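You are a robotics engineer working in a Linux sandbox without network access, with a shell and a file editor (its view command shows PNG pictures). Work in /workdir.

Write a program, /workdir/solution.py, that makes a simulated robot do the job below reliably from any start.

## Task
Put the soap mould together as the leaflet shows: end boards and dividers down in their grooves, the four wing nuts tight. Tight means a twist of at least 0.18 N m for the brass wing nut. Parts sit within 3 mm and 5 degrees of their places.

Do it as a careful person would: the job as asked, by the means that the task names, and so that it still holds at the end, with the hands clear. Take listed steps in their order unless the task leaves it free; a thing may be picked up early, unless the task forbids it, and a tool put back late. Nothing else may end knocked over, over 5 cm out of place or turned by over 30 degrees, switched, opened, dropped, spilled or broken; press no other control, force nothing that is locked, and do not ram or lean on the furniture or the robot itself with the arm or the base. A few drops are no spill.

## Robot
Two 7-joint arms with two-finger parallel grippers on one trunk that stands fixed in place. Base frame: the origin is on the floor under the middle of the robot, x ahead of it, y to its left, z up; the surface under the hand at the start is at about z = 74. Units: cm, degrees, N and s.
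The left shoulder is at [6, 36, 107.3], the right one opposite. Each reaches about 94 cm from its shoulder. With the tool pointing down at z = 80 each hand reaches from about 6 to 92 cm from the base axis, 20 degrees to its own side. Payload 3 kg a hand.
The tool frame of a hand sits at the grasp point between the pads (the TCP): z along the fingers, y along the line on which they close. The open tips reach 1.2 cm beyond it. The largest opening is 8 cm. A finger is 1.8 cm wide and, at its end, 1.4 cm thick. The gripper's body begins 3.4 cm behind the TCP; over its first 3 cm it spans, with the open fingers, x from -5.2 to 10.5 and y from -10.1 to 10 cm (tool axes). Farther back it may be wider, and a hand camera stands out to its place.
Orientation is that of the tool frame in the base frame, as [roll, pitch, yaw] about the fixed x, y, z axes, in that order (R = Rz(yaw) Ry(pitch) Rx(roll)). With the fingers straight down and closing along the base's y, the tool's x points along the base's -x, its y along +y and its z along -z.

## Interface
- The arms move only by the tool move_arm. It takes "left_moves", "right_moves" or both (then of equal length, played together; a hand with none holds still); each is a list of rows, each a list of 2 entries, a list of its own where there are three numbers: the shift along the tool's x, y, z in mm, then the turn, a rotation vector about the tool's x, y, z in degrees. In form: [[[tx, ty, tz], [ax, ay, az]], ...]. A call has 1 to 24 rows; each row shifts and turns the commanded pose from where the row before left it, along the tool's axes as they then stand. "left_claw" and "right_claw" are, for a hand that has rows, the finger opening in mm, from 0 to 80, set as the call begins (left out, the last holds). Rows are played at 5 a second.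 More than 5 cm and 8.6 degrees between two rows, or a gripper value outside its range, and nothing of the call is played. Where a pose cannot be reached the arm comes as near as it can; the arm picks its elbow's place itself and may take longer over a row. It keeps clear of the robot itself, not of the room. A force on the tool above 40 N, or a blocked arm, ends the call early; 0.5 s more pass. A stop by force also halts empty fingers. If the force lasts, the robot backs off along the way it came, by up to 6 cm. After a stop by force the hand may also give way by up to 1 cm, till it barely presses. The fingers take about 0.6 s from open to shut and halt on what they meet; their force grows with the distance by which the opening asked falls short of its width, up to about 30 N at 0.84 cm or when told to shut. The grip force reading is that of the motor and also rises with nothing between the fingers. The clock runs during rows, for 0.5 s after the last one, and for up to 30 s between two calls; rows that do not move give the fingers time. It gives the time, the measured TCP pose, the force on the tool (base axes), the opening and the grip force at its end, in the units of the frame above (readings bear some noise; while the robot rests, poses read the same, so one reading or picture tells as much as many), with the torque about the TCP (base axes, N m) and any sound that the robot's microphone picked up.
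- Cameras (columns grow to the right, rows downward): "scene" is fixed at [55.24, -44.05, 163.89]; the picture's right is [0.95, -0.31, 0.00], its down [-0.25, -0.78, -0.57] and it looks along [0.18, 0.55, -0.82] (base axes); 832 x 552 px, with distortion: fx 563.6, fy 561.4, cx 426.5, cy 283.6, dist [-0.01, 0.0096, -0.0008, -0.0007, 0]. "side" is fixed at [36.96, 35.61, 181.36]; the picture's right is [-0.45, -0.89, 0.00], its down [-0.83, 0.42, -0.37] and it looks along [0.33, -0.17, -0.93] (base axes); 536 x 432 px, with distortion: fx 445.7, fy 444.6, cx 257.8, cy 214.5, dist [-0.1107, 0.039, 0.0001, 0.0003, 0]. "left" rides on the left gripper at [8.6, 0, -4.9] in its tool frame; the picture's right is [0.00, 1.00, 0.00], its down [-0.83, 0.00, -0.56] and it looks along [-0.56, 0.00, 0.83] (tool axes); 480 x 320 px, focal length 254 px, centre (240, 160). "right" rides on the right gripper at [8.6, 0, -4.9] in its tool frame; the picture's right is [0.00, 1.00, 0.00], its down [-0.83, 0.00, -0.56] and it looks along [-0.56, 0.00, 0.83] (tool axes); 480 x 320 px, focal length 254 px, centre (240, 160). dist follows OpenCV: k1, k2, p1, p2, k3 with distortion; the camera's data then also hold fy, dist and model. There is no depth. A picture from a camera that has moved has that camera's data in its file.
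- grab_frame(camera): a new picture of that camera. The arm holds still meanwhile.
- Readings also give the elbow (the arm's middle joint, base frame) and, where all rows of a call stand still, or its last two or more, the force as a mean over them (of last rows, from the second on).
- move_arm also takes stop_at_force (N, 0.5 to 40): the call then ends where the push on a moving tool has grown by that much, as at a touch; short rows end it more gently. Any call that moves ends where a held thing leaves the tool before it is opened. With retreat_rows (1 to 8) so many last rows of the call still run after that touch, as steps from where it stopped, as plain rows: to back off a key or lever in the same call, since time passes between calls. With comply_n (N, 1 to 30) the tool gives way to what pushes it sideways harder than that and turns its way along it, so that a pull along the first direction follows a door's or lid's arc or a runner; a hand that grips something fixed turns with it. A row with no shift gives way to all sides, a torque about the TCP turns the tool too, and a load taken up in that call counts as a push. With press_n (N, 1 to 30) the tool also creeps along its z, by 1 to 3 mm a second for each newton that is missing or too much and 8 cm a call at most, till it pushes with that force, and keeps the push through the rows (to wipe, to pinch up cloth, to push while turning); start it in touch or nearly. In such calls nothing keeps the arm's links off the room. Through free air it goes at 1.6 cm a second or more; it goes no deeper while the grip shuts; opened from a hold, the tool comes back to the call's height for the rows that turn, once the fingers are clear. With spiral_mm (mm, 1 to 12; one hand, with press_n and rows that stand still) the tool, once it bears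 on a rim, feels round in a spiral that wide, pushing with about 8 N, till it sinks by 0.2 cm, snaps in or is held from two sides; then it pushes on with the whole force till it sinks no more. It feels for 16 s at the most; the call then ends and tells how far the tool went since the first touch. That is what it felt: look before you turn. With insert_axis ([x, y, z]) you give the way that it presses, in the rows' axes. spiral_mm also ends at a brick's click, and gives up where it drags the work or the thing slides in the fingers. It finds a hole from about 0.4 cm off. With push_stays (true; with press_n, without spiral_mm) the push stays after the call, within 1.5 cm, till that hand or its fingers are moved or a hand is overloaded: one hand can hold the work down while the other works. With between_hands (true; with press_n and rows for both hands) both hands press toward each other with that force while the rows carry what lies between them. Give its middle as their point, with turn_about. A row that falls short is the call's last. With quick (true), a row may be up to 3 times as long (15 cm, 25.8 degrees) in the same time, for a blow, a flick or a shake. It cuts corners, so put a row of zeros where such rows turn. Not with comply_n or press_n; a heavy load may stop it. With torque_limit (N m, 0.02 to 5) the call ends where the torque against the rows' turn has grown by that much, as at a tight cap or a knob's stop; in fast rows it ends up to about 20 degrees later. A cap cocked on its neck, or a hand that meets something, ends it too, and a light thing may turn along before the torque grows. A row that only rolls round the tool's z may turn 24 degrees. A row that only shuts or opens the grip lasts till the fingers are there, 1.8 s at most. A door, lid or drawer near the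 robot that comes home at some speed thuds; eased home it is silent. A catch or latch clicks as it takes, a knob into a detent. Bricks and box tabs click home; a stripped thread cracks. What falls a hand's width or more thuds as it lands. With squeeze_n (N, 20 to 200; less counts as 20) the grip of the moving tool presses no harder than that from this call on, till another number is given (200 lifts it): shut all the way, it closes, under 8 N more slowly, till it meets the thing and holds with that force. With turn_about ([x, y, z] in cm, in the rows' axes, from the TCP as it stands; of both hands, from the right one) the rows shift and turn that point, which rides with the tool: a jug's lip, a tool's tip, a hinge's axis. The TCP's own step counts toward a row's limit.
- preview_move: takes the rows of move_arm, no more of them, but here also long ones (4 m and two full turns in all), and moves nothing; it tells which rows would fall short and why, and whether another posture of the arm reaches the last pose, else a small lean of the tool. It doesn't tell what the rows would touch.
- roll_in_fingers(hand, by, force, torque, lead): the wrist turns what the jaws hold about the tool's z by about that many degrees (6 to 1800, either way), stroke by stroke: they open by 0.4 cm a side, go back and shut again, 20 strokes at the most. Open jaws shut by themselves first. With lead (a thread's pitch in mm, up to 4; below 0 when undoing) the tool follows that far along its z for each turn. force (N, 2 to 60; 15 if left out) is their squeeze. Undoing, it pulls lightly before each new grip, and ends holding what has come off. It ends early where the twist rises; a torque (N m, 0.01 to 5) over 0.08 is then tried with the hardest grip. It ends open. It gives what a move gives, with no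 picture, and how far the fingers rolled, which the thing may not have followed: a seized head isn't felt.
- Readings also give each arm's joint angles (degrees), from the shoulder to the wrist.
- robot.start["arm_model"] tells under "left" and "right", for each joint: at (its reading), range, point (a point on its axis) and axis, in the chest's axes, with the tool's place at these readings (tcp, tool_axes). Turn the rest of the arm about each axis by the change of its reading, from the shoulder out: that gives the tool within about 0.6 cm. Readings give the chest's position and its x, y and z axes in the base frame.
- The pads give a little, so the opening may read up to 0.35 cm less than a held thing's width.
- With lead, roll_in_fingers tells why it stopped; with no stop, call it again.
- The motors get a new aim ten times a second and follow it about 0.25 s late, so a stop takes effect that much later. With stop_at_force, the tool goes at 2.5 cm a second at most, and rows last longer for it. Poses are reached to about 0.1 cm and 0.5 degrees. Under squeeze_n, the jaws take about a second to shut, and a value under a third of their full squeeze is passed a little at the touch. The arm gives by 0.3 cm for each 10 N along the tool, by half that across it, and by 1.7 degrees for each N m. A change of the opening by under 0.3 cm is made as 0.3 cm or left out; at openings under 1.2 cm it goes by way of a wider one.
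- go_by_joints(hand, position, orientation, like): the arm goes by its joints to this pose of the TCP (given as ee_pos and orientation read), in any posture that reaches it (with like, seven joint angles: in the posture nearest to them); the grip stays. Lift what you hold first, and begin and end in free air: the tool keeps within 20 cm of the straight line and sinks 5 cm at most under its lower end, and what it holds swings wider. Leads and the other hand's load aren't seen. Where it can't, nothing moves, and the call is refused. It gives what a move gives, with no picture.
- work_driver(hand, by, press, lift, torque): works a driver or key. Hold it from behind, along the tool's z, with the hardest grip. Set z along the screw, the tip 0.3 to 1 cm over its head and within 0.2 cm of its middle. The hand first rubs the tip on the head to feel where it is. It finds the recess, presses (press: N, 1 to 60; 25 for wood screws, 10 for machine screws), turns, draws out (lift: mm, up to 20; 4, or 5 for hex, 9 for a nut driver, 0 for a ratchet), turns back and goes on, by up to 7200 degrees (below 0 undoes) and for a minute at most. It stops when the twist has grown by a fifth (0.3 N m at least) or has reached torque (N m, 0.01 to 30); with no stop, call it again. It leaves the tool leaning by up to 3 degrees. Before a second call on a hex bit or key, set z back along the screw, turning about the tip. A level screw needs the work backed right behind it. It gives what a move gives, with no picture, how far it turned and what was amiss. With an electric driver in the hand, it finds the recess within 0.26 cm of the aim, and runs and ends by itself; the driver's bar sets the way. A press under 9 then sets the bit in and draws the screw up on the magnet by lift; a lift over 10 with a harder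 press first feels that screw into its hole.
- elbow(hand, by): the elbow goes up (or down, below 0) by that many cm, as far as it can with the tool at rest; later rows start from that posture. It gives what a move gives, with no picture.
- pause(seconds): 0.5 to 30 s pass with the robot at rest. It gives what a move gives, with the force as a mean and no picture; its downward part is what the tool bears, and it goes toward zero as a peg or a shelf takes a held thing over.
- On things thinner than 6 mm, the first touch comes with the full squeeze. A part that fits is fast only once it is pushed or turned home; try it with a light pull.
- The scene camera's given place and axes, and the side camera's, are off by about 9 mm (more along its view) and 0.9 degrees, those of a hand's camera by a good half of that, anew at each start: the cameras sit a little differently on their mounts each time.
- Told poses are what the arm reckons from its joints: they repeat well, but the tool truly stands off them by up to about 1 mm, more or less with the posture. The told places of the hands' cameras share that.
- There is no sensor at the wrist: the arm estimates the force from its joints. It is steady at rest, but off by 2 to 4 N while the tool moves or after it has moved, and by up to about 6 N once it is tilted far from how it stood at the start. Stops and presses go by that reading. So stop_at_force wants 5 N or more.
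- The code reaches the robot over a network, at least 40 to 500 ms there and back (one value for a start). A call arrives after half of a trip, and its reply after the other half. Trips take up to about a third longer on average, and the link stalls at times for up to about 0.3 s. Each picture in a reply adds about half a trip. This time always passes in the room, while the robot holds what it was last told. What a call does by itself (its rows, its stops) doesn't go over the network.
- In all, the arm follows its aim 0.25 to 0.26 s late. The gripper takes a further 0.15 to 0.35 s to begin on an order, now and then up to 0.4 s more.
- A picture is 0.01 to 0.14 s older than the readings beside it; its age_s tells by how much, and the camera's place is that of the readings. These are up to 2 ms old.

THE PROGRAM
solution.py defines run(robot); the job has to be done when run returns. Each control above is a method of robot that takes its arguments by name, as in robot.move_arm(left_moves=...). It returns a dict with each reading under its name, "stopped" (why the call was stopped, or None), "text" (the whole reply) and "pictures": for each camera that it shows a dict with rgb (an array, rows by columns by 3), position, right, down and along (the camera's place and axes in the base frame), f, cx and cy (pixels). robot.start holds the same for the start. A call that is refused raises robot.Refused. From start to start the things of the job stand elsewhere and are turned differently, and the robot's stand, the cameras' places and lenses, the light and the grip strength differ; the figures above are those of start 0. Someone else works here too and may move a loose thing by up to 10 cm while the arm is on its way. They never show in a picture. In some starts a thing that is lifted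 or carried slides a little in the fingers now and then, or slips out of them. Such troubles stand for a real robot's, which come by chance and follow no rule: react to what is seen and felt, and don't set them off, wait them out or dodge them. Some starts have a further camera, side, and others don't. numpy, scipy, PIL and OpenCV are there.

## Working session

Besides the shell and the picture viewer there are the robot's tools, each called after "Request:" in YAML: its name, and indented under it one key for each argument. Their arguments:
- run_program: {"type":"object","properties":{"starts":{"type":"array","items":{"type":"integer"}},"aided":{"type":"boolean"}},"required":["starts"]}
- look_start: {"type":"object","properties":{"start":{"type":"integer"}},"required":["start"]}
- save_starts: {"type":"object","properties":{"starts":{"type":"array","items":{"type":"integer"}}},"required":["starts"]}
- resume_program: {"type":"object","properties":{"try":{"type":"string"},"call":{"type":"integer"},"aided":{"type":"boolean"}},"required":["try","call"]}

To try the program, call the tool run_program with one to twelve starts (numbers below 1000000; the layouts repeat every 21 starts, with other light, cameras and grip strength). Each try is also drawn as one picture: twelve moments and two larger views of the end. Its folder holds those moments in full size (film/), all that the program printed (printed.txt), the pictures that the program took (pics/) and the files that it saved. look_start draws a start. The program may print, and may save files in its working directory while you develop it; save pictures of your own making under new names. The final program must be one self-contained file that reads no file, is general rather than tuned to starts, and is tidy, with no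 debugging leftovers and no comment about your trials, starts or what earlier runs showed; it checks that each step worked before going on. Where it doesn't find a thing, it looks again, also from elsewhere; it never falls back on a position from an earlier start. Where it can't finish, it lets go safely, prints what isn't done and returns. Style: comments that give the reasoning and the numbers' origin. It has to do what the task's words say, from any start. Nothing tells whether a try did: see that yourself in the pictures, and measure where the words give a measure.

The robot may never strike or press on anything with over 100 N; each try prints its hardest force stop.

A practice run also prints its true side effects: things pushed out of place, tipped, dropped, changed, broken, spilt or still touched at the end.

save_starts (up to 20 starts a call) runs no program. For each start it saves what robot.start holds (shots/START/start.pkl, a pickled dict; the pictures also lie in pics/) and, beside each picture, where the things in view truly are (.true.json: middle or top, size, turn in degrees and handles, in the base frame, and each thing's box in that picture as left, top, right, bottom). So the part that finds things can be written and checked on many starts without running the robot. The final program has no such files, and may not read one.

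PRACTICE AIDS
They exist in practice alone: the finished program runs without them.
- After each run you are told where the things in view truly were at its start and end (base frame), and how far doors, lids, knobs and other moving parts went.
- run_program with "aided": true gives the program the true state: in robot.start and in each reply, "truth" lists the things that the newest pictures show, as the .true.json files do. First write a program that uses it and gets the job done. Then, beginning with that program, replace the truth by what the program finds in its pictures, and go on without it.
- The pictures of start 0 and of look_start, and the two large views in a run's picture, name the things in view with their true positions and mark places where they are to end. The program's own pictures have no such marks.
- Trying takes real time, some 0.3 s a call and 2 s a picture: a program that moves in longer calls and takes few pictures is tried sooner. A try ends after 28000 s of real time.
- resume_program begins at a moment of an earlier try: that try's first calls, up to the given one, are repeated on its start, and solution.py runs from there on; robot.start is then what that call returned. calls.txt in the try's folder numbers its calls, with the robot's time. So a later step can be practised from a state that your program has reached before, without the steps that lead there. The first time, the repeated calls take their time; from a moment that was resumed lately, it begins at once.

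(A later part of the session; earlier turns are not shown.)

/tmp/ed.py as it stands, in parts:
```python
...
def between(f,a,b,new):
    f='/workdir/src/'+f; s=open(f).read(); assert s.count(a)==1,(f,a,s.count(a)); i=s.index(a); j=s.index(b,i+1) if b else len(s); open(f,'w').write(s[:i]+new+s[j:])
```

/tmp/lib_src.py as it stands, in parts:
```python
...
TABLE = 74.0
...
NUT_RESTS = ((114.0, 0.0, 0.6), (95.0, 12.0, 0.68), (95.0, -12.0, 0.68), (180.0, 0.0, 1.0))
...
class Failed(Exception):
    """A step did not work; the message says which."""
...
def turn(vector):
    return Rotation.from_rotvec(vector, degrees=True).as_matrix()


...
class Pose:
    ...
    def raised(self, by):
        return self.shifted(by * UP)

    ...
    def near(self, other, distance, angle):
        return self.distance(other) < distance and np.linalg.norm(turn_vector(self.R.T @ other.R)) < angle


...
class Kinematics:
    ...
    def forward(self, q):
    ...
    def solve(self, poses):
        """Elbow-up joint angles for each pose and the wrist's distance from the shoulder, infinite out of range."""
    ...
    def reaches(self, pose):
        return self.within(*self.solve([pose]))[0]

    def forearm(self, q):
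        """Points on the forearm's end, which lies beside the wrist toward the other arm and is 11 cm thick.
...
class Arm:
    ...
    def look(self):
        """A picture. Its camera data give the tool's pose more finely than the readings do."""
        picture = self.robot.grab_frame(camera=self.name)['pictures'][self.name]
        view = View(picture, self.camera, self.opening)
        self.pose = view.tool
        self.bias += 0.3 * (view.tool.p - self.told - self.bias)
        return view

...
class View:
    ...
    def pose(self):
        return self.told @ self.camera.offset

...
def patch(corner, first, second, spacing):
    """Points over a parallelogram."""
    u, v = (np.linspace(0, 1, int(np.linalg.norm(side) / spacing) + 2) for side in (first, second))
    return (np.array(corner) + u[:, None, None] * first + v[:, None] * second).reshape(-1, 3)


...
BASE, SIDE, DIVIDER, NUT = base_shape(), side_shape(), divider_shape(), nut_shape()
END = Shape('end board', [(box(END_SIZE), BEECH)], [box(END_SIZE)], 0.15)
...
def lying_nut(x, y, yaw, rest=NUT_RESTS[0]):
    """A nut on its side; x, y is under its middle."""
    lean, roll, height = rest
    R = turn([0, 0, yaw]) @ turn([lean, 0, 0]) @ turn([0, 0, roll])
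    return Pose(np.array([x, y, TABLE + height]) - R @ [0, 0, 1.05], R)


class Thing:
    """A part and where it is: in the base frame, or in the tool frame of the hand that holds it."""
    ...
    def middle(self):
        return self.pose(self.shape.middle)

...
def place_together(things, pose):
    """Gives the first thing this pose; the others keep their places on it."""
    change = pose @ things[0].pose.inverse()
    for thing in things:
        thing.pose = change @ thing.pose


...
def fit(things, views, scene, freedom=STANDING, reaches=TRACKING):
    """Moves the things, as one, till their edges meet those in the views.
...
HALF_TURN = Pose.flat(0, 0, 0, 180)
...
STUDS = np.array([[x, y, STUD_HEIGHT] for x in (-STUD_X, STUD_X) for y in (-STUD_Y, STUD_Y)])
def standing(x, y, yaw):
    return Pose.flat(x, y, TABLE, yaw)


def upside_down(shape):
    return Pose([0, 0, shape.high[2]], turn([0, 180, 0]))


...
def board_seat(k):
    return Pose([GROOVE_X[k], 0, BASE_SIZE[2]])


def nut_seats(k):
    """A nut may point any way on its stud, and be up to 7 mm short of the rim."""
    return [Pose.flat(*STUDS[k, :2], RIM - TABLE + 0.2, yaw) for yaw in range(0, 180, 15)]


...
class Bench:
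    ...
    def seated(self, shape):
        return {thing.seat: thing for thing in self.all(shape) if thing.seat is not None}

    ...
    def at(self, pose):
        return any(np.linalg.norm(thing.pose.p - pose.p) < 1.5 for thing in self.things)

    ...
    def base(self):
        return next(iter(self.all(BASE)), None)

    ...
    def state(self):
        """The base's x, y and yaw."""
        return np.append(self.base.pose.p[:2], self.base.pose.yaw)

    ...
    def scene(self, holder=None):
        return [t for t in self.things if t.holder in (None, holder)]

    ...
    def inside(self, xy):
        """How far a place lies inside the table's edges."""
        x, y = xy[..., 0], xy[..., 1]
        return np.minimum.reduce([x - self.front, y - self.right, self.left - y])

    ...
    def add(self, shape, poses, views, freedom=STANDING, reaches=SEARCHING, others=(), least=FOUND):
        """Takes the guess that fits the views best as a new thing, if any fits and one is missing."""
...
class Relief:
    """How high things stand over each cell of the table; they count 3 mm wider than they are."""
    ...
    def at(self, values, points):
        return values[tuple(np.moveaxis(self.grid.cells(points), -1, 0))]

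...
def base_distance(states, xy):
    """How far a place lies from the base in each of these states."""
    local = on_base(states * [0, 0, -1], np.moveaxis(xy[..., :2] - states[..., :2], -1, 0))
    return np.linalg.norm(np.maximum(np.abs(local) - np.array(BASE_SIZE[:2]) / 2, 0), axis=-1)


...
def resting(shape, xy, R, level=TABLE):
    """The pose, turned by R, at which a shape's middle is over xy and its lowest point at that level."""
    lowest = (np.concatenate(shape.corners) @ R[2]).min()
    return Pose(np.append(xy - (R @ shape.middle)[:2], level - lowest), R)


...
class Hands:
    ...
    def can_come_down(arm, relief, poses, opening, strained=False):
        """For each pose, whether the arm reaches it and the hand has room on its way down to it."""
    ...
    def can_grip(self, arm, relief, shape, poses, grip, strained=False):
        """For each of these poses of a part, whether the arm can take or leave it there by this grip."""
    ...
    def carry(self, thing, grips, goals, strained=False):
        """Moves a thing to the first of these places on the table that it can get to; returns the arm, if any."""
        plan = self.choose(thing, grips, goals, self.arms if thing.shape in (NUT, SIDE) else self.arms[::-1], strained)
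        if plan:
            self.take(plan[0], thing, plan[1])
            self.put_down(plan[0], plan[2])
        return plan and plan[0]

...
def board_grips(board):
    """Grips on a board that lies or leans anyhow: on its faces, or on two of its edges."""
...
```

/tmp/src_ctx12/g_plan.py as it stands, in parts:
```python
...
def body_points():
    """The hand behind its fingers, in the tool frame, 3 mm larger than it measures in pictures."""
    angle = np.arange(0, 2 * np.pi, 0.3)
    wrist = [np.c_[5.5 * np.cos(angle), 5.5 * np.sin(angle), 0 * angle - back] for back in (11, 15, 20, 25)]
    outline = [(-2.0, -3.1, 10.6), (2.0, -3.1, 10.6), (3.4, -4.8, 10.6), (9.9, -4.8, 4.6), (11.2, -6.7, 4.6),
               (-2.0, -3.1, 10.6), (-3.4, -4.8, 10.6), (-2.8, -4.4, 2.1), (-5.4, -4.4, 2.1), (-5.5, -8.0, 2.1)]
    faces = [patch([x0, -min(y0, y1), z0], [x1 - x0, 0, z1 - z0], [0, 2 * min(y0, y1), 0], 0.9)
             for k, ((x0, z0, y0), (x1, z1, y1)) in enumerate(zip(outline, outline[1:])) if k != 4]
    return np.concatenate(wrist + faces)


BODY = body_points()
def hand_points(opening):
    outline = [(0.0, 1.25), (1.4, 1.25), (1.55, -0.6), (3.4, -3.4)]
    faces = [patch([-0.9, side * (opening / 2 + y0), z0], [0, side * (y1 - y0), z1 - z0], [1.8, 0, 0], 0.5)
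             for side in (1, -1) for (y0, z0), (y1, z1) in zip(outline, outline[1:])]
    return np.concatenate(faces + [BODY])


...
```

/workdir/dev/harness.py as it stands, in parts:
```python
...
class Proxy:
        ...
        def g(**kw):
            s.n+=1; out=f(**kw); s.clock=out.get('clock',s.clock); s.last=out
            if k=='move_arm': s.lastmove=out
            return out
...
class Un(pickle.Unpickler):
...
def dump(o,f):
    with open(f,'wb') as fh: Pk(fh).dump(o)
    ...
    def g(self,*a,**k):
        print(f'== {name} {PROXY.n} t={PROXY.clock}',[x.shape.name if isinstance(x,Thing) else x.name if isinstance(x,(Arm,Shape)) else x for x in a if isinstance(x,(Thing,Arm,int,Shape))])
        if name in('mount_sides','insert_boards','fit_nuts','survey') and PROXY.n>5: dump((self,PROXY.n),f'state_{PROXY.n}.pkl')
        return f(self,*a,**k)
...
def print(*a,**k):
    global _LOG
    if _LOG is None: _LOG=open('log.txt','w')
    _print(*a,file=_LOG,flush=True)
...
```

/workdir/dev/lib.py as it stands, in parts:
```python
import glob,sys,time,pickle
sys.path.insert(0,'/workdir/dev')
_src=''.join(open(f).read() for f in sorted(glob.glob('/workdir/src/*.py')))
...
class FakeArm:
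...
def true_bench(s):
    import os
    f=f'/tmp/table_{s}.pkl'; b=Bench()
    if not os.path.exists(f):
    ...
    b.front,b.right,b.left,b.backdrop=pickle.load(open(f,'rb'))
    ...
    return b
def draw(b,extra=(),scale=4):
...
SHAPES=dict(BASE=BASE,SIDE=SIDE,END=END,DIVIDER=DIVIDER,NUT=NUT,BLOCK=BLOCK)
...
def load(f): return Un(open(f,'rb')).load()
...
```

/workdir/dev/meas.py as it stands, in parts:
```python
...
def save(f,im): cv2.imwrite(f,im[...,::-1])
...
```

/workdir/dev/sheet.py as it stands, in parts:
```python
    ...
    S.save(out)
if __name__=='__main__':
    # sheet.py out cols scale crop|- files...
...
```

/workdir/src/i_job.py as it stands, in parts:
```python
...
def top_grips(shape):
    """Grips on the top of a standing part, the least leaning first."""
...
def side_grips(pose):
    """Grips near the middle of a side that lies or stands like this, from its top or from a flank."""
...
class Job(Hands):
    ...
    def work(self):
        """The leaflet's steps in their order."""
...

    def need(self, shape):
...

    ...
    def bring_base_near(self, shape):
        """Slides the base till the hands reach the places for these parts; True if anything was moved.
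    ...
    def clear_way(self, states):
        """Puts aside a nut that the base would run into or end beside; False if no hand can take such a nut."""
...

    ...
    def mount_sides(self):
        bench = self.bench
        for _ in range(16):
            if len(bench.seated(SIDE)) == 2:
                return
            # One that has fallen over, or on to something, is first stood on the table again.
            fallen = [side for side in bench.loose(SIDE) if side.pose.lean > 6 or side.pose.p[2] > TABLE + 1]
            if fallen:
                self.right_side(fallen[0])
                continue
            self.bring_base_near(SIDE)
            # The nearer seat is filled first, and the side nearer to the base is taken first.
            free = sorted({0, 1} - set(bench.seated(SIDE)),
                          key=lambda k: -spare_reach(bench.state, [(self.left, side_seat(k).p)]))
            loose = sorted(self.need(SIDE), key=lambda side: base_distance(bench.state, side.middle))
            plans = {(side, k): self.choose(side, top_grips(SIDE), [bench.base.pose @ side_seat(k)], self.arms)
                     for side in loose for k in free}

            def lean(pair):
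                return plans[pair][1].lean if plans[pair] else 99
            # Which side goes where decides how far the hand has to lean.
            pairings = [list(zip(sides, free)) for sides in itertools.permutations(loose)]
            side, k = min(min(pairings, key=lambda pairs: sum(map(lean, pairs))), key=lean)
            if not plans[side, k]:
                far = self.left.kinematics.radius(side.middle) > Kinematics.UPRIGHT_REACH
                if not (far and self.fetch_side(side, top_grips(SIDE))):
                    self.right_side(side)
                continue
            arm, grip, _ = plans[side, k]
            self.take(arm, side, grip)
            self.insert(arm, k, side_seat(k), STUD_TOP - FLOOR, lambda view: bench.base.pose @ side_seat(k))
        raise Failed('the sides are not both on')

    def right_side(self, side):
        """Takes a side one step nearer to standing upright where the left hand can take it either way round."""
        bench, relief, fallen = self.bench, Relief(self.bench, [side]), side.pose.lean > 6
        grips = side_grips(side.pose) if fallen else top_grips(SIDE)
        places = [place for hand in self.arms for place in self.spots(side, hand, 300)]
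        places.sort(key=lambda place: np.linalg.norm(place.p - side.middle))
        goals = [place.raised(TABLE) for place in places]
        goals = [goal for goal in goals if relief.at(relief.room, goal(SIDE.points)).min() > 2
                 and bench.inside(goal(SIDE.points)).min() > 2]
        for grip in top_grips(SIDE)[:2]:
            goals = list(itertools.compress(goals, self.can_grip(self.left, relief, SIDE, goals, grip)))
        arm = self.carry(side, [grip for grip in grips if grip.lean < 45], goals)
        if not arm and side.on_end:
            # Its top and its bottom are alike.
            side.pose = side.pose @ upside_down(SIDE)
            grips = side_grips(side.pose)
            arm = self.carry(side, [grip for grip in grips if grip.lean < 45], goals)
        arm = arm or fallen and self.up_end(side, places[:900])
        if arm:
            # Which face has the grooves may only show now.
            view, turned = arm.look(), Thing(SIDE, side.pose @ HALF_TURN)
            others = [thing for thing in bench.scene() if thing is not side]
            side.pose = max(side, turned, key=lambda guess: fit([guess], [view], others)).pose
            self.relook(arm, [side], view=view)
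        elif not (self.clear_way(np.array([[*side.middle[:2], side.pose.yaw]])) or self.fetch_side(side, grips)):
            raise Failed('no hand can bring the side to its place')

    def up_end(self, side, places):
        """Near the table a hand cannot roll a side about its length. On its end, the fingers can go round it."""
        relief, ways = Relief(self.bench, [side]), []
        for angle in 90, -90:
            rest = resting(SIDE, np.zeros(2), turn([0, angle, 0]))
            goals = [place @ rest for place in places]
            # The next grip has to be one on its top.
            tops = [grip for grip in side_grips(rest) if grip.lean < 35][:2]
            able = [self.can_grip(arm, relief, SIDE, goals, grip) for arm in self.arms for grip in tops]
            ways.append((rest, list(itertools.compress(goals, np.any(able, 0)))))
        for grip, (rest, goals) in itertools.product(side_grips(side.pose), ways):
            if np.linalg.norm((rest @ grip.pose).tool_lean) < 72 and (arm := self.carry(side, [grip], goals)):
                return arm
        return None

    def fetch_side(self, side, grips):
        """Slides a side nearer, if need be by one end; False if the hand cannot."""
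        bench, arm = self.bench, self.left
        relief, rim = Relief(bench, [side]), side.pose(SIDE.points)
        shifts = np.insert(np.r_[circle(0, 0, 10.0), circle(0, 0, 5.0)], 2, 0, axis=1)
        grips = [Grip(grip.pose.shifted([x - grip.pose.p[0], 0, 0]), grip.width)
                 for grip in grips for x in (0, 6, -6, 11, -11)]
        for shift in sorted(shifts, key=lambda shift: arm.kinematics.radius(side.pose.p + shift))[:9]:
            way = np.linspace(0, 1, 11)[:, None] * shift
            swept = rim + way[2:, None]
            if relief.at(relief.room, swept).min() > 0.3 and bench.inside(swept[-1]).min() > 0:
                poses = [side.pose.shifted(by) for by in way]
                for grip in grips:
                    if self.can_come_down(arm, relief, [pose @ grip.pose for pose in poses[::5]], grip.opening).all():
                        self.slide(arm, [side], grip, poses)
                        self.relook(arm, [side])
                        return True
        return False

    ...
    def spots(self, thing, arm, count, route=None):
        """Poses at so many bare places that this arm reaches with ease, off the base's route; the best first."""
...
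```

```bash
cd /workdir; python3 - <<'E'
import sys; sys.path.insert(0,'/workdir/dev'); from ed import *
sub('i_job.py','''            if fallen:
                self.right_side(fallen[0])
                continue
            self.bring_base_near(SIDE)
''','''            if any(self.right_side(side) for side in fallen):
                continue
            # If no hand can do that, mounting the other side may make room.
            loose = [side for side in self.need(SIDE) if side not in fallen]
            if not loose:
                raise Failed('no hand can stand the side up')
            self.bring_base_near(SIDE)
''')
sub('i_job.py','''            loose = sorted(self.need(SIDE), key=lambda side: base_distance(bench.state, side.middle))
''','''            loose.sort(key=lambda side: base_distance(bench.state, side.middle))
''')
sub('i_job.py','''                if not (far and self.fetch_side(side, top_grips(SIDE))):
                    self.right_side(side)
                continue
''','''                if not (far and self.fetch_side(side, top_grips(SIDE)) or self.right_side(side)):
                    raise Failed('no hand can bring the side to its place')
                continue
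''')
between('i_job.py','    def right_side(self','    def up_end(self','''    def right_side(self, side):
        """Takes a side one step nearer to standing where the left hand can take it; False if no hand can."""
        relief, fallen = Relief(self.bench, [side]), side.pose.lean > 6
        grips = side_grips(side.pose) if fallen else top_grips(SIDE)
        places = [place for hand in self.arms for place in self.spots(side, hand, 300)]
        places.sort(key=lambda place: np.linalg.norm(place.p - side.middle))
        goals = self.with_room(relief, [place.raised(TABLE) for place in places])
        # Its seat may want it either way round.
        for grip in top_grips(SIDE)[:2]:
            goals = list(itertools.compress(goals, self.can_grip(self.left, relief, SIDE, goals, grip)))
        arm = self.carry(side, [grip for grip in grips if grip.lean < 45], goals)
        if not arm and side.on_end:
            # Its top and its bottom are alike.
            side.pose = side.pose @ upside_down(SIDE)
            grips = side_grips(side.pose)
            arm = self.carry(side, [grip for grip in grips if grip.lean < 45], goals)
        arm = arm or fallen and (self.up_end(side, places[:900]) or self.lay_side(side, places))
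        if not arm:
            return self.clear_way(np.array([[*side.middle[:2], side.pose.yaw]])) or self.fetch_side(side, grips)
        # Which face has the grooves may only show now.
        view, turned = arm.look(), Thing(SIDE, side.pose @ HALF_TURN)
        others = [thing for thing in self.bench.scene() if thing is not side]
        side.pose = max(side, turned, key=lambda guess: fit([guess], [view], others)).pose
        self.relook(arm, [side], view=view)
        return True

    def with_room(self, relief, poses):
        """Those poses of a side that keep it 2 cm from other things and from the table's edges."""
        rims = [pose(SIDE.points) for pose in poses]
        return [pose for pose, rim in zip(poses, rims)
                if min(relief.at(relief.room, rim).min(), self.bench.inside(rim).min()) > 2]

''')
sub('i_job.py','''    def fetch_side(self, side, grips):''','''    def lay_side(self, side, places):
        """Lays a side on its flank where a hand has room to lean, as it must to stand it on its end."""
        relief = Relief(self.bench, [side])
        rest = resting(SIDE, np.zeros(2), turn([np.copysign(90, side.pose.R[2, 1]), 0, 0]))
        goals = self.with_room(relief, [place @ rest for place in places])
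        goals = [goal for goal in goals if not goal.near(side.pose, 3.0, 25.0)]
        leaning = [grip for grip in side_grips(rest) if 25 < np.linalg.norm((rest @ grip.pose).tool_lean) < 35][:2]
        able = np.any([self.can_grip(arm, relief, SIDE, goals, grip) for arm in self.arms for grip in leaning], 0)
        return self.carry(side, side_grips(side.pose), list(itertools.compress(goals, able)))

    def fetch_side(self, side, grips):''')
E
cat > dev/fuzz.py <<'E'
"""fuzz.py SHAPE seed0 seed1 : dry plan with one random fall of that shape; prints dead ends"""
import lib
from lib import *
lib.fit=lambda *a,**k:0
arms=[FakeArm('left'),FakeArm('right')]
for a in arms: a.look=lambda:None
class Slip(Exception): pass
class Done(Exception): pass
class J(Job):
    def __init__(s,b,shape,rng):
        s.bench=b; s.arms=s.left,s.right=arms; s.tight=set(); s.unfinished=[]; s.log=[]; b.find_nuts=s.refind
        s.shape,s.rng,s.dropped=shape,rng,None; s.count=rng.integers({SIDE:2,END:2,DIVIDER:4,NUT:8}[shape]); s.after=0
    def refind(s,v): s.bench.things.append(s.t)
    def relook(s,*a,**k): pass
    def find_mould(s,arm): pass
    def say(s,x):
        if s.dropped: s.log.append(x); s.after+=1
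    def slide(s,arm,things,grip,poses): place_together(things,poses[-1]); s.say('slide-'+things[0].shape.name+str(tuple(int(x) for x in things[0].middle[:2])).replace(' ',''))
    def take(s,arm,t,g): s.t=t; s.g=g; t.racked=False
    def maybe(s,to):
        t,rng,b=s.t,s.rng,s.bench
        if t.shape is not s.shape or s.dropped: return
        s.count-=1
        if s.count>=0: return
        rel=Relief(b,[t])
        for _ in range(3000):
            f=max(0,rng.uniform(-.4,.9)); xy=t.middle[:2]*(1-f)+f*to[:2]+rng.normal(size=2)*(3 if t.shape is SIDE else 4.5)
            if t.shape is NUT: p=lying_nut(*xy,rng.uniform(0,360),NUT_RESTS[rng.choice(4,p=[.7,.1,.1,.1])])
            elif t.shape is SIDE: p=resting(SIDE,xy,turn([0,0,t.pose.yaw+rng.normal()*15])@turn([rng.choice([90,-90]),0,0]))
            else: p=resting(t.shape,xy,turn([0,0,rng.uniform(0,360)])@turn([0,rng.choice([90,-90]),0]))
            pts=p(patch(t.shape.low*[1,1,1],[t.shape.high[0]-t.shape.low[0],0,0],[0,0,t.shape.high[2]],0.5)) if t.shape is SIDE else p(t.shape.points)
            if rel.at(rel.room,pts).min()>0 and b.inside(p(t.shape.middle))>(2 if t.shape is NUT else 3): break
        else: raise Done
        t.pose=p; s.dropped=t; s.log.append(f'drop{t.middle[:2].round().astype(int)}'); s.pic=draw(b,[],3)
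        pickle.dump([(t.shape.name,t.pose.p,t.pose.R,t.seat,t.racked) for t in b.things],open(f'/tmp/drop_{s.tag}.pkl','wb'))
        raise Slip
    def seat(s,k,pose):
        s.t.seat=k; s.t.pose=pose; s.say('seat')
        if s.t is s.dropped: raise Done
    def insert(s,arm,k,seat,*a):
        s.maybe((s.bench.base.pose@seat).p); s.seat(k,s.bench.base.pose@seat)
    def put_down(s,arm,goal):
        s.maybe(goal.p); t=s.t
        if t.shape is NUT: t.pose=standing(*goal.p[:2],goal.yaw) if goal.lean<60 else goal
        else: t.pose=resting(t.shape,goal(t.shape.middle)[:2],goal.R)
        s.say(f"{arm.name[0]}-{t.shape.name[:4]}{t.middle[:2].round().astype(int)}"+('^' if t.pose.lean<20 else '|' if t.on_end else '_'))
    def start_thread(s,arm,k):
        s.maybe(s.bench.base.pose(STUDS[k])); s.tight.add(k); s.seat(k,s.bench.base.pose@nut_seats(k)[0])
def restore(tag):
    b=true_bench(int(tag.split('_')[1])%21); names={v.name:v for v in SHAPES.values()}; b.things=[]
    for n,p,R,seat,racked in pickle.load(open(f'/tmp/drop_{tag}.pkl','rb')):
        t=Thing(names[n],Pose(p,R)); t.seat,t.racked=seat,racked; b.things.append(t)
    return b
if __name__=='__main__':
    shape=SHAPES[sys.argv[1]]; seeds=range(int(sys.argv[2]),int(sys.argv[3])) if len(sys.argv)==4 and ',' not in sys.argv[2] else map(int,sys.argv[2].strip(',').split(','))
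    for seed in seeds:
        j=J(true_bench(seed%21),shape,np.random.default_rng(seed)); j.tag=f'{sys.argv[1]}_{seed}'; t0=time.time(); last=None; res='ok'
        for t in j.bench.things: t.racked=t.shape in(END,DIVIDER)
        for _ in range(5):
            try: j.work(); res='nodrop' if not j.dropped else 'ok'; break
            except Slip: pass
            except Done: res='ok'; break
            except Failed as e:
                res='FAILED '+str(e)
                if last==j.after: break
                last=j.after
        if res.startswith('F'): Image.fromarray(np.hstack([getattr(j,'pic',draw(j.bench,[],3)),draw(j.bench,[],3)])).save(f'/tmp/fz_{j.tag}.png')
        print(j.tag,round(time.time()-t0),res,' '.join(j.log)[:260],flush=True)
E
cd dev; export OMP_NUM_THREADS=1; (timeout 560 python3 fuzz.py SIDE 0 21 > /tmp/f1.txt 2>&1 &) ; timeout 560 python3 fuzz.py SIDE 21 42 > /tmp/f2.txt 2>&1; sleep 5; cat /tmp/f1.txt /tmp/f2.txt | cut -c1-170
```

```text
SIDE_0 7 ok drop[74 66] l-side[74 66]| l-side[74 64]^ seat
SIDE_1 5 ok drop[69 26] l-side[70 26]| r-side[70 24]^ seat
SIDE_2 7 ok drop[78 46] l-side[78 46]| l-side[78 46]^ seat
SIDE_3 15 ok drop[75 32] l-side[70 26]| l-side[64 34]| l-side[68 36]^ seat
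SIDE_4 6 ok drop[70 43] l-side[64 40]| l-side[62 38]^ seat
SIDE_5 11 ok drop[73 47] l-side[64 42]| l-side[68 44]^ seat
SIDE_6 4 ok drop[74 36] l-side[64 36]| l-side[68 34]^ seat
SIDE_7 10 ok drop[70 22] l-side[60 42]| l-side[64 44]^ seat
SIDE_8 14 ok drop[69 55] l-side[68 54]| l-side[68 54]^ seat
SIDE_9 4 ok drop[84 31] l-side[64 34]| l-side[68 34]^ seat
SIDE_10 6 ok drop[63 67] l-side[60 64]| l-side[60 64]^ seat
SIDE_11 5 ok drop[75 31] l-side[64 34]| l-side[68 34]^ seat
SIDE_12 9 ok drop[68 48] l-side[62 44]| l-side[62 44]^ seat
SIDE_13 12 ok drop[69 43] l-side[64 40]| l-side[64 40]^ seat
SIDE_14 6 ok drop[60 32] l-side[60 40]| l-side[60 40]^ seat
SIDE_15 7 ok drop[66 56] l-side[66 56]| l-side[66 54]^ seat
SIDE_16 9 ok drop[76 41] l-side[64 36]| l-side[68 36]^ seat
SIDE_17 13 ok drop[71 32] l-side[62 40]| l-side[64 40]^ seat
SIDE_18 13 ok drop[77 63] l-side[76 62]| l-side[76 62]^ seat
SIDE_19 6 ok drop[78 31] l-side[64 34]| l-side[68 34]^ seat
SIDE_20 9 ok drop[74 43] l-side[74 42]| l-side[74 42]^ seat
SIDE_21 4 ok drop[66 39] l-side[62 40]| l-side[62 38]^ seat
SIDE_22 4 ok drop[77 40] l-side[64 36]| l-side[64 36]^ seat
SIDE_23 5 ok drop[69 39] l-side[62 40]| l-side[60 40]^ seat
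SIDE_24 12 ok drop[69 23] r-side[70 22]| l-side[72 22]^ seat l-wing[78 28]_ slide-base(64,3) seat
SIDE_25 6 ok drop[71 40] l-side[64 40]| l-side[62 38]^ seat
SIDE_26 11 ok drop[78 50] l-side[78 50]| l-side[78 50]^ seat
SIDE_27 4 ok drop[76 38] l-side[64 36]| l-side[68 34]^ seat
SIDE_28 10 ok drop[77 51] l-side[78 50]| l-side[78 50]^ seat
SIDE_29 15 ok drop[73 58] l-side[74 58]| l-side[70 58]^ seat
SIDE_30 9 ok drop[77 33] l-side[78 32]_ l-side[64 34]| l-side[68 34]^ seat
SIDE_31 7 ok drop[67 63] l-side[60 64]| l-side[60 64]^ seat
SIDE_32 9 ok drop[73 48] l-side[74 48]| l-side[74 48]^ seat
SIDE_33 9 ok drop[67 38] l-side[64 38]| l-side[64 40]^ seat
SIDE_34 9 ok drop[76 34] l-side[72 26]_ l-side[72 24]| r-side[72 18]^ seat
SIDE_35 6 ok drop[70 38] l-side[66 34]| l-side[64 34]^ seat
SIDE_36 4 ok drop[74 37] l-side[74 36]| l-side[78 42]^ seat
SIDE_37 10 ok drop[81 33] l-side[68 28]_ l-side[68 28]| r-side[68 26]^ seat
SIDE_38 17 ok drop[85 25] slide-side(74,24) l-side[72 22]_ l-side[72 22]| l-side[72 22]^ seat
SIDE_39 12 ok drop[72 42] l-side[64 40]| l-side[64 40]^ seat
SIDE_40 6 ok drop[74 37] l-side[64 36]| l-side[68 36]^ seat
SIDE_41 8 ok drop[71 45] l-side[64 40]| l-side[64 40]^ seat
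```

```bash
cd /workdir/dev; export OMP_NUM_THREADS=1 OPENBLAS_NUM_THREADS=1; (python3 fuzz.py SIDE 42 168 > /tmp/f_side.txt 2>&1;  python3 fuzz.py END 0 84 > /tmp/f_end.txt 2>&1 ) & (python3 fuzz.py DIVIDER 0 84 > /tmp/f_div.txt 2>&1; python3 fuzz.py NUT 0 84 > /tmp/f_nut.txt 2>&1); wait; for f in side end div nut; do echo $f $(grep -c " ok" /tmp/f_$f.txt) $(wc -l < /tmp/f_$f.txt); grep -v " ok\| nodrop" /tmp/f_$f.txt | cut -c1-200 | head -30; done
```

```text
Still running in the background as job /tmp/bash_jobs.1000/1820528f6101 (pid 6211).
```

```bash
cd /workdir; dev/lg 068_start1046 476 488 175 | grep -v "slid"; dev/lg 068_start1046 540 548 175 | grep -v "slid\|fit"; grep "STOP" runs/068_start1046/log.txt | grep -v "screw<" | cut -c1-210
```

```text
476 t976.9 r t<close_on n3 p[78.31 -44.93 81.63] e[0. 0.03 0.01] F[-0.8 -1.3 -0.9] Tz0.12 o4.88
 fit wing nut share 0.92 [78.85 -43.78 75.03] r[19.14 85.97 132.38] d[-0.03 -0.08 -0.01] [0. -0. -0.83]
478 t978.4 r m<close_on n1 p[78.29 -45.06 79.7] e[0.03 -0.02 0.09] F[0.1 -0.1 -0.8] Tz0.23 o4.88
479 t981.0 r m<lower n9 p[78.27 -45. 75.68] e[0.01 0.04 0.07] F[0.3 -0.8 -0.5] Tz0.01 o4.88
480 t983.3 r grip<close_on n6 p[78.27 -45. 75.69] e[0. 0.04 0.09] F[0.4 -0.5 -0.5] Tz0.02 o3.72
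 fit wing nut held share 0.83 [-1.49 -0.02 1.72] r[-80.78 80.84 -60.97] d[-0.69 -0.02 0.46] [0.06 5.94 0.]
482 t989.1 r t<put_down n23 p[59.01 -5.59 87.71] e[-0.13 -0.09 0.04] F[1.3 0.4 0.3] Tz-0.05 o3.72
484 t992.9 r t<put_down n5 p[59.1 -5.62 78.07] e[-0.04 -0.12 0.01] F[1.7 -1.9 3.4] Tz0.11 o3.72
 fit wing nut held share 1.00 [-0.66 0.02 1.24] r[-76.95 76.81 -64.11] d[0.83 0.04 -0.48] [-0.15 -5.5 0.03]
 fit wing nut held share 1.00 [-0.78 0.02 1.29] r[-76.6 76.53 -64.33] d[0.02 0.02 0.03] [-0.06 0.01 -0.]
486 t994.8 r m<lower n6 p[59.11 -5.56 77.68] e[-0.03 -0.06 1.62] F[0.3 -3.2 0.9] Tz0.06 o3.72 STOP row 4 (right hand): the force on the tool changed by as muc
Looking again: the right hand met something at [59.1 -5.6 77.7].
== let_go 486 t=994.8 []
540 t1101.6 r m<lower n9 p[78.22 -44.95 75.6] e[-0. 0.03 -0.05] F[0.9 -0.4 1.] Tz0.02 o4.8
541 t1103.9 r grip<close_on n6 p[78.23 -44.96 75.6] e[0.01 0.02 -0.05] F[0.9 -0.4 1.1] Tz0.0 o3.72
543 t1109.7 r t<put_down n23 p[59.14 -5.4 87.63] e[0.04 0.09 -0.01] F[1.4 -0.6 -1.3] Tz0.09 o3.72
545 t1113.5 r t<put_down n5 p[59.18 -5.4 78.53] e[0.08 0.09 0.46] F[0.9 -1.1 -0.3] Tz0.05 o3.72 STOP row 5 (right hand): the force on the tool passed its limit 
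547 t1115.3 r m<lower n6 p[59.22 -5.43 78.09] e[0.12 0.05 2.02] F[0.9 -1.2 0.9] Tz-0.03 o3.72 STOP row 3 (right hand): the force on the tool changed by as muc
Looking again: the right hand met something at [59.2 -5.4 78.1].
== let_go 547 t=1115.3 []
178 t324.6 r move<insert n13 p[61.98 13.67 81.43] e[-0.08  0.07  0.65] F[-0.1 -0.7  0. ] Tz-0.02 o0.9 q[16,63,39,71,-41,60,-120] STOP stopped in row 13 (right hand): the force on the tool changed by as mu
486 t994.8 r move<lower n6 p[59.11 -5.56 77.68] e[-0.03 -0.06  1.62] F[ 0.3 -3.2  0.9] Tz0.06 o3.72 q[89,61,-54,118,-42,14,-50] STOP stopped in row 4 (right hand): the force on the tool changed by as muc
545 t1113.5 r travel<put_down n5 p[59.18 -5.4  78.53] e[0.08 0.09 0.46] F[ 0.9 -1.1 -0.3] Tz0.05 o3.72 q[90,60,-54,118,-40,17,-54] STOP stopped in row 5 (right hand): the force on the tool passed its limit 
547 t1115.3 r move<lower n6 p[59.22 -5.43 78.09] e[0.12 0.05 2.02] F[ 0.9 -1.2  0.9] Tz-0.03 o3.72 q[90,61,-54,118,-40,15,-52] STOP stopped in row 3 (right hand): the force on the tool changed by as muc
725 t1509.1 l travel<put_down n21 p[75.75  0.23 87.02] e[15.29  5.45  0.04] F[-2.4  1.1  0.6] Tz-0.1 o2.72 q[2,54,31,80,-22,36,61] STOP stopped in row 11 (left hand): the held thing left the tool; the comma SOU
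```

```bash
cd /workdir; dev/py <<'E'
job,n=load(sorted(glob.glob('/workdir/runs/068_start1046/state_5*.pkl'))[0]); print(n)
k=job.right.kinematics; b=job.bench
for t in b.things: print(t.shape.name,t.middle.round(1),end='; ')
print(b.front)
q=np.array([[90,61,-54,118,-40,15,-52.]])
p,R,pts,ax=k.forward(q); print(p,Pose(p[0],R[0]).tool_lean,Pose(p[0],R[0]).tool_yaw); print(pts[0].round(1))
f=k.forearm(q)[0]; print('lowest',f[f[:,2].argmin()])
qq,st=k.solve([Pose(p[0],R[0])]); print(qq,st); print(k.forward(qq)[2][0].round(1)); f=k.forearm(qq)[0]; print('lowest',f[f[:,2].argmin()])
print(k.low,k.high)
E
grep -n "^48[1-5] " runs/068_start1046/log.txt | cut -c1-160; grep -h "r travel<put_down\|r move<lower" runs/064_start1025/log.txt | tail -4 | cut -c1-160
```

```text
533
base [61.7 20.8 78. ]; side [66.4 20.8 78.4]; side [57.  20.9 78.4]; divider [61.5 14.9 79.3]; divider [61.6 18.8 79.3]; divider [61.8 22.8 79.3]; divider [61.9 26.8 79.3]; end board [61.4 10.6 78.4]; end board [61.9 31.1 78.4]; wing nut [66.7 33.5 82.1]; wing nut [57.3 33.7 82.1]; slotted block [ 67.8 -38.   75.1]; wing nut [85.4  3.7 74.7]; wing nut [ 78.5 -44.6  74.6]; 51.40000009536743
[[58.871 -5.2   77.58 ]] [-26.71  -47.749   0.   ] 148.58895042675445
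[[  6.  -36.  107.3]
 [  6.  -36.  107.3]
 [  6.   -8.4 122.6]
 [ 12.7  -6.  118.4]
 [ 43.2  -4.6  93.7]
 [ 43.2  -4.6  93.7]
 [ 51.8  -1.2  83.4]]
lowest [38.867 -5.584 79.087]
[[ 39.67   40.107   0.    113.216 -90.257  49.602 -31.174]] [52.608]
[[  6.  -36.  107.3]
 [  6.  -36.  107.3]
 [ 21.7 -23.  131.5]
 [ 26.5 -19.  126.1]
 [ 45.5  -3.3  95.5]
 [ 45.5  -3.3  95.5]
 [ 51.8  -1.2  83.4]]
lowest [39.362 -8.391 82.461]
[-158.  -93. -158.   12. -158.  -27. -203.] [158.  93. 158. 168. 158. 173. 113.]
702:482 t989.1 r travel<put_down n23 p[59.01 -5.59 87.71] e[-0.13 -0.09  0.04] F[1.3 0.4 0.3] Tz-0.05 o3.72 q[107,68,-68,126,14,15,-101]
703:484 t992.9 r travel<put_down n5 p[59.1  -5.62 78.07] e[-0.04 -0.12  0.01] F[ 1.7 -1.9  3.4] Tz0.11 o3.72 q[90,60,-54,118,-42,16,-51]
531 t977.2 r move<lower n9 p[ 78.64 -45.02  75.76] e[ 0.09 -0.04  0.08] F[-0.1 -0.3  0.8] Tz0.07 o4.79 q[-20,59,10,79,37,46,-111]
534 t984.9 r travel<put_down n20 p[59.44 -5.13 86.89] e[-0.02 -0.06  0.03] F[-0.7 -1.5 -2.1] Tz0.16 o3.7 q[81,48,-44,104,-27,57,-58]
536 t988.5 r travel<put_down n5 p[59.35 -5.18 78.06] e[-0.11 -0.11 -0.  ] F[-0.4 -0.8 -1.6] Tz0.13 o3.7 q[62,51,-23,98,-43,59,-44]
538 t990.3 r move<lower n6 p[59.53 -5.12 77.03] e[ 0.06 -0.05  0.97] F[-0.4 -0.8 -2.5] Tz0.22 o3.7 q[62,52,-22,98,-43,58,-43] STOP stopped in row 5 (right hand)
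```

```bash
cd /workdir; python3 - <<'E'
import sys; sys.path.insert(0,'/workdir/dev'); from ed import *
between('g_plan.py','    outline = [(-2.0, -3.1, 10.6)','    return np.concatenate(wrist + faces)','''    # Half the width, and the outline in x and z, of the body, the camera and the box across from it.
    parts = [(10.6, [(-3.4, -10.5), (-3.4, -4.8), (-2.0, -3.1), (2.0, -3.1), (3.4, -4.8), (3.4, -10.5)]),
             (4.6, [(3.4, -4.8), (9.9, -4.8), (11.2, -6.7)]), (2.1, [(-2.8, -4.4), (-5.4, -4.4), (-5.5, -8.0)])]
    faces = [patch([x0, -y, z0], [x1 - x0, 0, z1 - z0], [0, 2 * y, 0], 0.9)
             for y, outline in parts for (x0, z0), (x1, z1) in zip(outline, outline[1:])]
''')
E
dev/py <<'E'
job,n=load('/workdir/runs/068_start1046/state_533.pkl'); k=job.right.kinematics; b=job.bench
p,R,_,_=k.forward(np.array([[90,61,-54,118,-40,15,-52.]])); rel=Relief(b,b.loose(NUT))
print(len(BODY))
for z in (79,78.5,78.1,77,76): 
    P=Pose([59.2,-5.4,z],R[0])(hand_points(3.7)); g=P[:,2]-rel.at(rel.heights,P); print(z,g.min().round(2),P[g.argmin()],hand_points(3.7)[g.argmin()])
E
wc -l /tmp/f_*.txt
```

```text
1050
79 -0.76 [57.898  6.602 80.243] [-3.4   -9.717 -6.429]
78.5 -1.26 [57.898  6.602 79.743] [-3.4   -9.717 -6.429]
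78.1 -1.66 [57.898  6.602 79.343] [-3.4   -9.717 -6.429]
77 -2.76 [57.898  6.602 78.243] [-3.4   -9.717 -6.429]
76 -3.76 [57.898  6.602 77.243] [-3.4   -9.717 -6.429]
  33 /tmp/f_div.txt
  77 /tmp/f_side.txt
 110 total
```

```bash
sleep 420; wc -l /tmp/f_*.txt; for f in side end div nut; do grep -v " ok\| nodrop" /tmp/f_$f.txt 2>/dev/null| cut -c1-200 | head -30; done; cut -c1-170 /tmp/f_div.txt | sort -k2 -n -r | head -8
```

```text
   62 /tmp/f_div.txt
    6 /tmp/f_end.txt
  126 /tmp/f_side.txt
  194 total
SIDE_141 380 FAILED the sides are not both on drop[74 38] l-side[76 38]_ l-side[78 34]_ l-side[76 38]_ l-side[78 34]_ l-side[76 38]_ l-side[78 34]_ l-side[76 38]_ l-side[78 34]_ l-side[76 38]_ l-side[
END_0 7 FAILED no hand can take the end board drop[ 86 -19]
DIVIDER_1 14 FAILED the dividers are not all in drop[ 73 -16] r-divi[ 68 -24]_ r-divi[ 68 -24]_ r-divi[ 68 -24]_ r-divi[ 68 -24]_ r-divi[ 68 -24]_ r-divi[ 68 -24]_ r-divi[ 68 -24]_ r-divi[ 68 -24]_ r-
DIVIDER_4 7 FAILED no hand can take the divider drop[ 82 -26]
DIVIDER_5 19 FAILED the dividers are not all in drop[ 64 -20] r-divi[ 68 -24]_ r-divi[ 68 -24]_ r-divi[ 68 -24]_ r-divi[ 68 -24]_ r-divi[ 68 -24]_ r-divi[ 68 -24]_ r-divi[ 68 -24]_ r-divi[ 68 -24]_ r-
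DIVIDER_7 24 FAILED the dividers are not all in drop[ 78 -25] r-divi[ 78 -18]_ r-divi[ 78 -18]_ r-divi[ 78 -18]_ r-divi[ 78 -18]_ r-divi[ 78 -18]_ r-divi[ 78 -18]_ r-divi[ 78 -18]_ r-divi[ 78 -18]_ r-
DIVIDER_11 11 FAILED no hand can take the divider drop[ 71 -20]
DIVIDER_16 10 FAILED no hand can take the divider drop[ 73 -20]
DIVIDER_18 13 FAILED no hand can take the divider drop[ 74 -17]
DIVIDER_19 6 FAILED no hand can take the divider drop[ 70 -17]
DIVIDER_20 20 FAILED the dividers are not all in drop[ 80 -40] r-divi[ 78 -18]_ r-divi[ 78 -18]_ r-divi[ 78 -18]_ r-divi[ 78 -18]_ r-divi[ 78 -18]_ r-divi[ 78 -18]_ r-divi[ 78 -18]_ r-divi[ 78 -18]_ r
DIVIDER_22 27 FAILED the dividers are not all in drop[ 75 -19] slide-base(62,10) slide-base(62,4) r-divi[ 72 -22]_ r-divi[ 72 -22]_ r-divi[ 72 -22]_ r-divi[ 72 -22]_ r-divi[ 72 -22]_ r-divi[ 72 -22]_ 
DIVIDER_26 22 FAILED the dividers are not all in drop[ 72 -18] r-divi[ 68 -24]_ r-divi[ 68 -24]_ r-divi[ 68 -24]_ r-divi[ 68 -24]_ r-divi[ 68 -24]_ r-divi[ 68 -24]_ r-divi[ 68 -24]_ r-divi[ 68 -24]_ r
DIVIDER_28 20 FAILED the dividers are not all in drop[ 54 -38] r-divi[ 78 -18]_ r-divi[ 78 -18]_ r-divi[ 78 -18]_ r-divi[ 78 -18]_ r-divi[ 78 -18]_ r-divi[ 78 -18]_ r-divi[ 78 -18]_ r-divi[ 78 -18]_ r
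DIVIDER_31 6 FAILED no hand can take the divider drop[ 89 -22]
DIVIDER_37 10 FAILED no hand can take the divider drop[ 55 -23]
DIVIDER_41 17 FAILED the dividers are not all in drop[ 76 -14] r-divi[ 78 -18]_ r-divi[ 78 -18]_ r-divi[ 78 -18]_ r-divi[ 78 -18]_ r-divi[ 78 -18]_ r-divi[ 78 -18]_ r-divi[ 78 -18]_ r-divi[ 78 -18]_ r
/workdir/dev/lib.py:40: RuntimeWarning: invalid value encountered in cast
  P=lambda p:np.round((np.array([88-p[...,1],112-p[...,0]]).T)*scale).astype(np.int32)
DIVIDER_42 270 FAILED no hand can move the base drop[81 -5] slide-base(61,25) slide-base(59,9) slide-base(61,25) slide-base(59,9) slide-base(61,25) slide-base(59,9) slide-base(61,25) slide-base(59,9) 
DIVIDER_43 4 FAILED no hand can take the divider drop[ 74 -26]
DIVIDER_44 6 FAILED no hand can take the divider drop[ 94 -18]
DIVIDER_48 8 FAILED no hand can take the divider drop[ 87 -18]
DIVIDER_49 10 FAILED no hand can take the divider drop[ 57 -16]
DIVIDER_52 11 FAILED no hand can take the divider drop[ 92 -19]
DIVIDER_54 20 FAILED the dividers are not all in drop[ 78 -24] r-divi[ 78 -16]_ r-divi[ 78 -16]_ r-divi[ 78 -16]_ r-divi[ 78 -16]_ r-divi[ 78 -16]_ r-divi[ 78 -16]_ r-divi[ 78 -16]_ r-divi[ 78 -16]_ r
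DIVIDER_56 8 FAILED no hand can take the divider drop[ 88 -19]
DIVIDER_59 26 FAILED the dividers are not all in drop[ 73 -12] r-divi[ 78 -18]_ r-divi[ 78 -18]_ r-divi[ 78 -18]_ r-divi[ 78 -18]_ r-divi[ 78 -18]_ r-divi[ 78 -18]_ r-divi[ 78 -18]_ r-divi[ 78 -18]_ r
DIVIDER_42 270 FAILED no hand can move the base drop[81 -5] slide-base(61,25) slide-base(59,9) slide-base(61,25) slide-base(59,9) slide-base(61,25) slide-base(59,9) slide
DIVIDER_33 209 ok drop[76  0] slide-base(61,29) slide-base(59,9) slide-base(61,29) slide-base(59,9) slide-base(61,29) slide-base(59,9) slide-base(61,29) slide-base(59,9) 
DIVIDER_50 191 ok drop[ 75 -10] slide-base(70,15) slide-base(60,6) slide-base(70,16) slide-base(60,6) slide-base(70,16) slide-base(60,6) slide-base(70,16) slide-base(60,6
DIVIDER_46 186 ok drop[75 -2] l-wing[74 50]_ slide-base(61,24) slide-base(60,5) slide-base(61,24) slide-base(60,5) slide-base(61,24) slide-base(60,5) slide-base(61,24) sl
DIVIDER_12 174 ok drop[ 56 -12] slide-base(61,20) slide-base(62,9) slide-base(62,21) slide-base(62,9) slide-base(62,21) slide-base(62,9) slide-base(62,21) slide-base(62,9
DIVIDER_22 27 FAILED the dividers are not all in drop[ 75 -19] slide-base(62,10) slide-base(62,4) r-divi[ 72 -22]_ r-divi[ 72 -22]_ r-divi[ 72 -22]_ r-divi[ 72 -22]_ r-di
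DIVIDER_59 26 FAILED the dividers are not all in drop[ 73 -12] r-divi[ 78 -18]_ r-divi[ 78 -18]_ r-divi[ 78 -18]_ r-divi[ 78 -18]_ r-divi[ 78 -18]_ r-divi[ 78 -18]_ r-div
DIVIDER_7 24 FAILED the dividers are not all in drop[ 78 -25] r-divi[ 78 -18]_ r-divi[ 78 -18]_ r-divi[ 78 -18]_ r-divi[ 78 -18]_ r-divi[ 78 -18]_ r-divi[ 78 -18]_ r-divi
```

```bash
kill -- -$(cat /tmp/bash_jobs.1000/1820528f6101/pid); cd /workdir; python3 - <<'E'
from PIL import Image
import numpy as np
ims=[np.array(Image.open(f'/tmp/fz_DIVIDER_{k}.png'))[:,:450] for k in (1,5,7,20,4,11,16,18,19,37,43,49)]
Image.fromarray(np.vstack([np.hstack(ims[i:i+3]) for i in range(0,12,3)])).save('/tmp/a.png')
E
cat > /tmp/t4.py <<'E'
import fuzz
from fuzz import *
for tag in sys.argv[1:]:
    b=restore(tag); j=J(b,DIVIDER,np.random.default_rng(0)); j.dropped=board=[t for t in b.loose(DIVIDER) if t.pose.lean>6][0]
    rel=Relief(b,[board]); print(tag,b.state.round(),'seated',sorted(b.seated(DIVIDER)))
    grips=[g for g in board_grips(board) if g.lean<65]
    print(' grips',[(round(g.lean),[int(j.can_grip(a,rel,DIVIDER,[board.pose],g)[0]) for a in arms]) for g in grips])
    for g in grips[-2:]:
      for k in range(1,5):
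        if k in b.seated(DIVIDER): continue
        o=[]
        for way in (Pose(),HALF_TURN):
            tool=b.base.pose@(board_seat(k)@way).raised(3.2)@g.pose
            P=tool(hand_points(g.opening)); gap=(P[:,2]-rel.at(rel.heights,P)).min()
            o.append('%.1f '%gap+''.join('lr'[i] if a.kinematics.reaches(tool) else '-' for i,a in enumerate(arms))+'/'+''.join('lr'[i] if j.can_come_down(a,rel,[tool],g.opening)[0] else '-' for i,a in enumerate(arms)))
        print('  ',round(g.lean),k,o)
E
dev/py DIVIDER_1 DIVIDER_7 DIVIDER_20 < /tmp/t4.py
```

```text
DIVIDER_1 [62.  3. 96.] seated [1]
 grips [(60, [0, 0]), (60, [0, 0]), (60, [0, 0]), (60, [0, 0]), (50, [0, 0]), (50, [0, 0]), (40, [0, 0]), (40, [0, 0])]
   40 2 ['1.9 -r/-r', '2.0 l-/l-']
   40 3 ['2.0 -r/-r', '1.9 l-/l-']
   40 4 ['0.3 -r/-r', '3.3 l-/l-']
   40 2 ['2.2 -r/-r', '2.2 l-/l-']
   40 3 ['2.2 -r/-r', '2.2 l-/l-']
   40 4 ['0.4 -r/-r', '3.4 l-/l-']
DIVIDER_7 [62.  5. 92.] seated [1, 2, 3]
 grips [(60, [0, 0]), (60, [0, 0]), (60, [0, 1]), (60, [0, 1]), (50, [0, 0]), (50, [0, 0]), (40, [0, 0]), (40, [0, 0])]
   40 4 ['3.3 l-/l-', '0.3 -r/-r']
   40 4 ['3.4 l-/l-', '0.4 -r/-r']
DIVIDER_20 [62.  3. 86.] seated [1, 2, 3]
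 grips [(60, [0, 0]), (60, [0, 0]), (60, [0, 0]), (60, [0, 0]), (50, [0, 0]), (50, [0, 0]), (40, [0, 0]), (40, [0, 0])]
   40 4 ['3.3 l-/l-', '0.3 -r/-r']
   40 4 ['3.4 l-/l-', '0.4 -r/-r']
```

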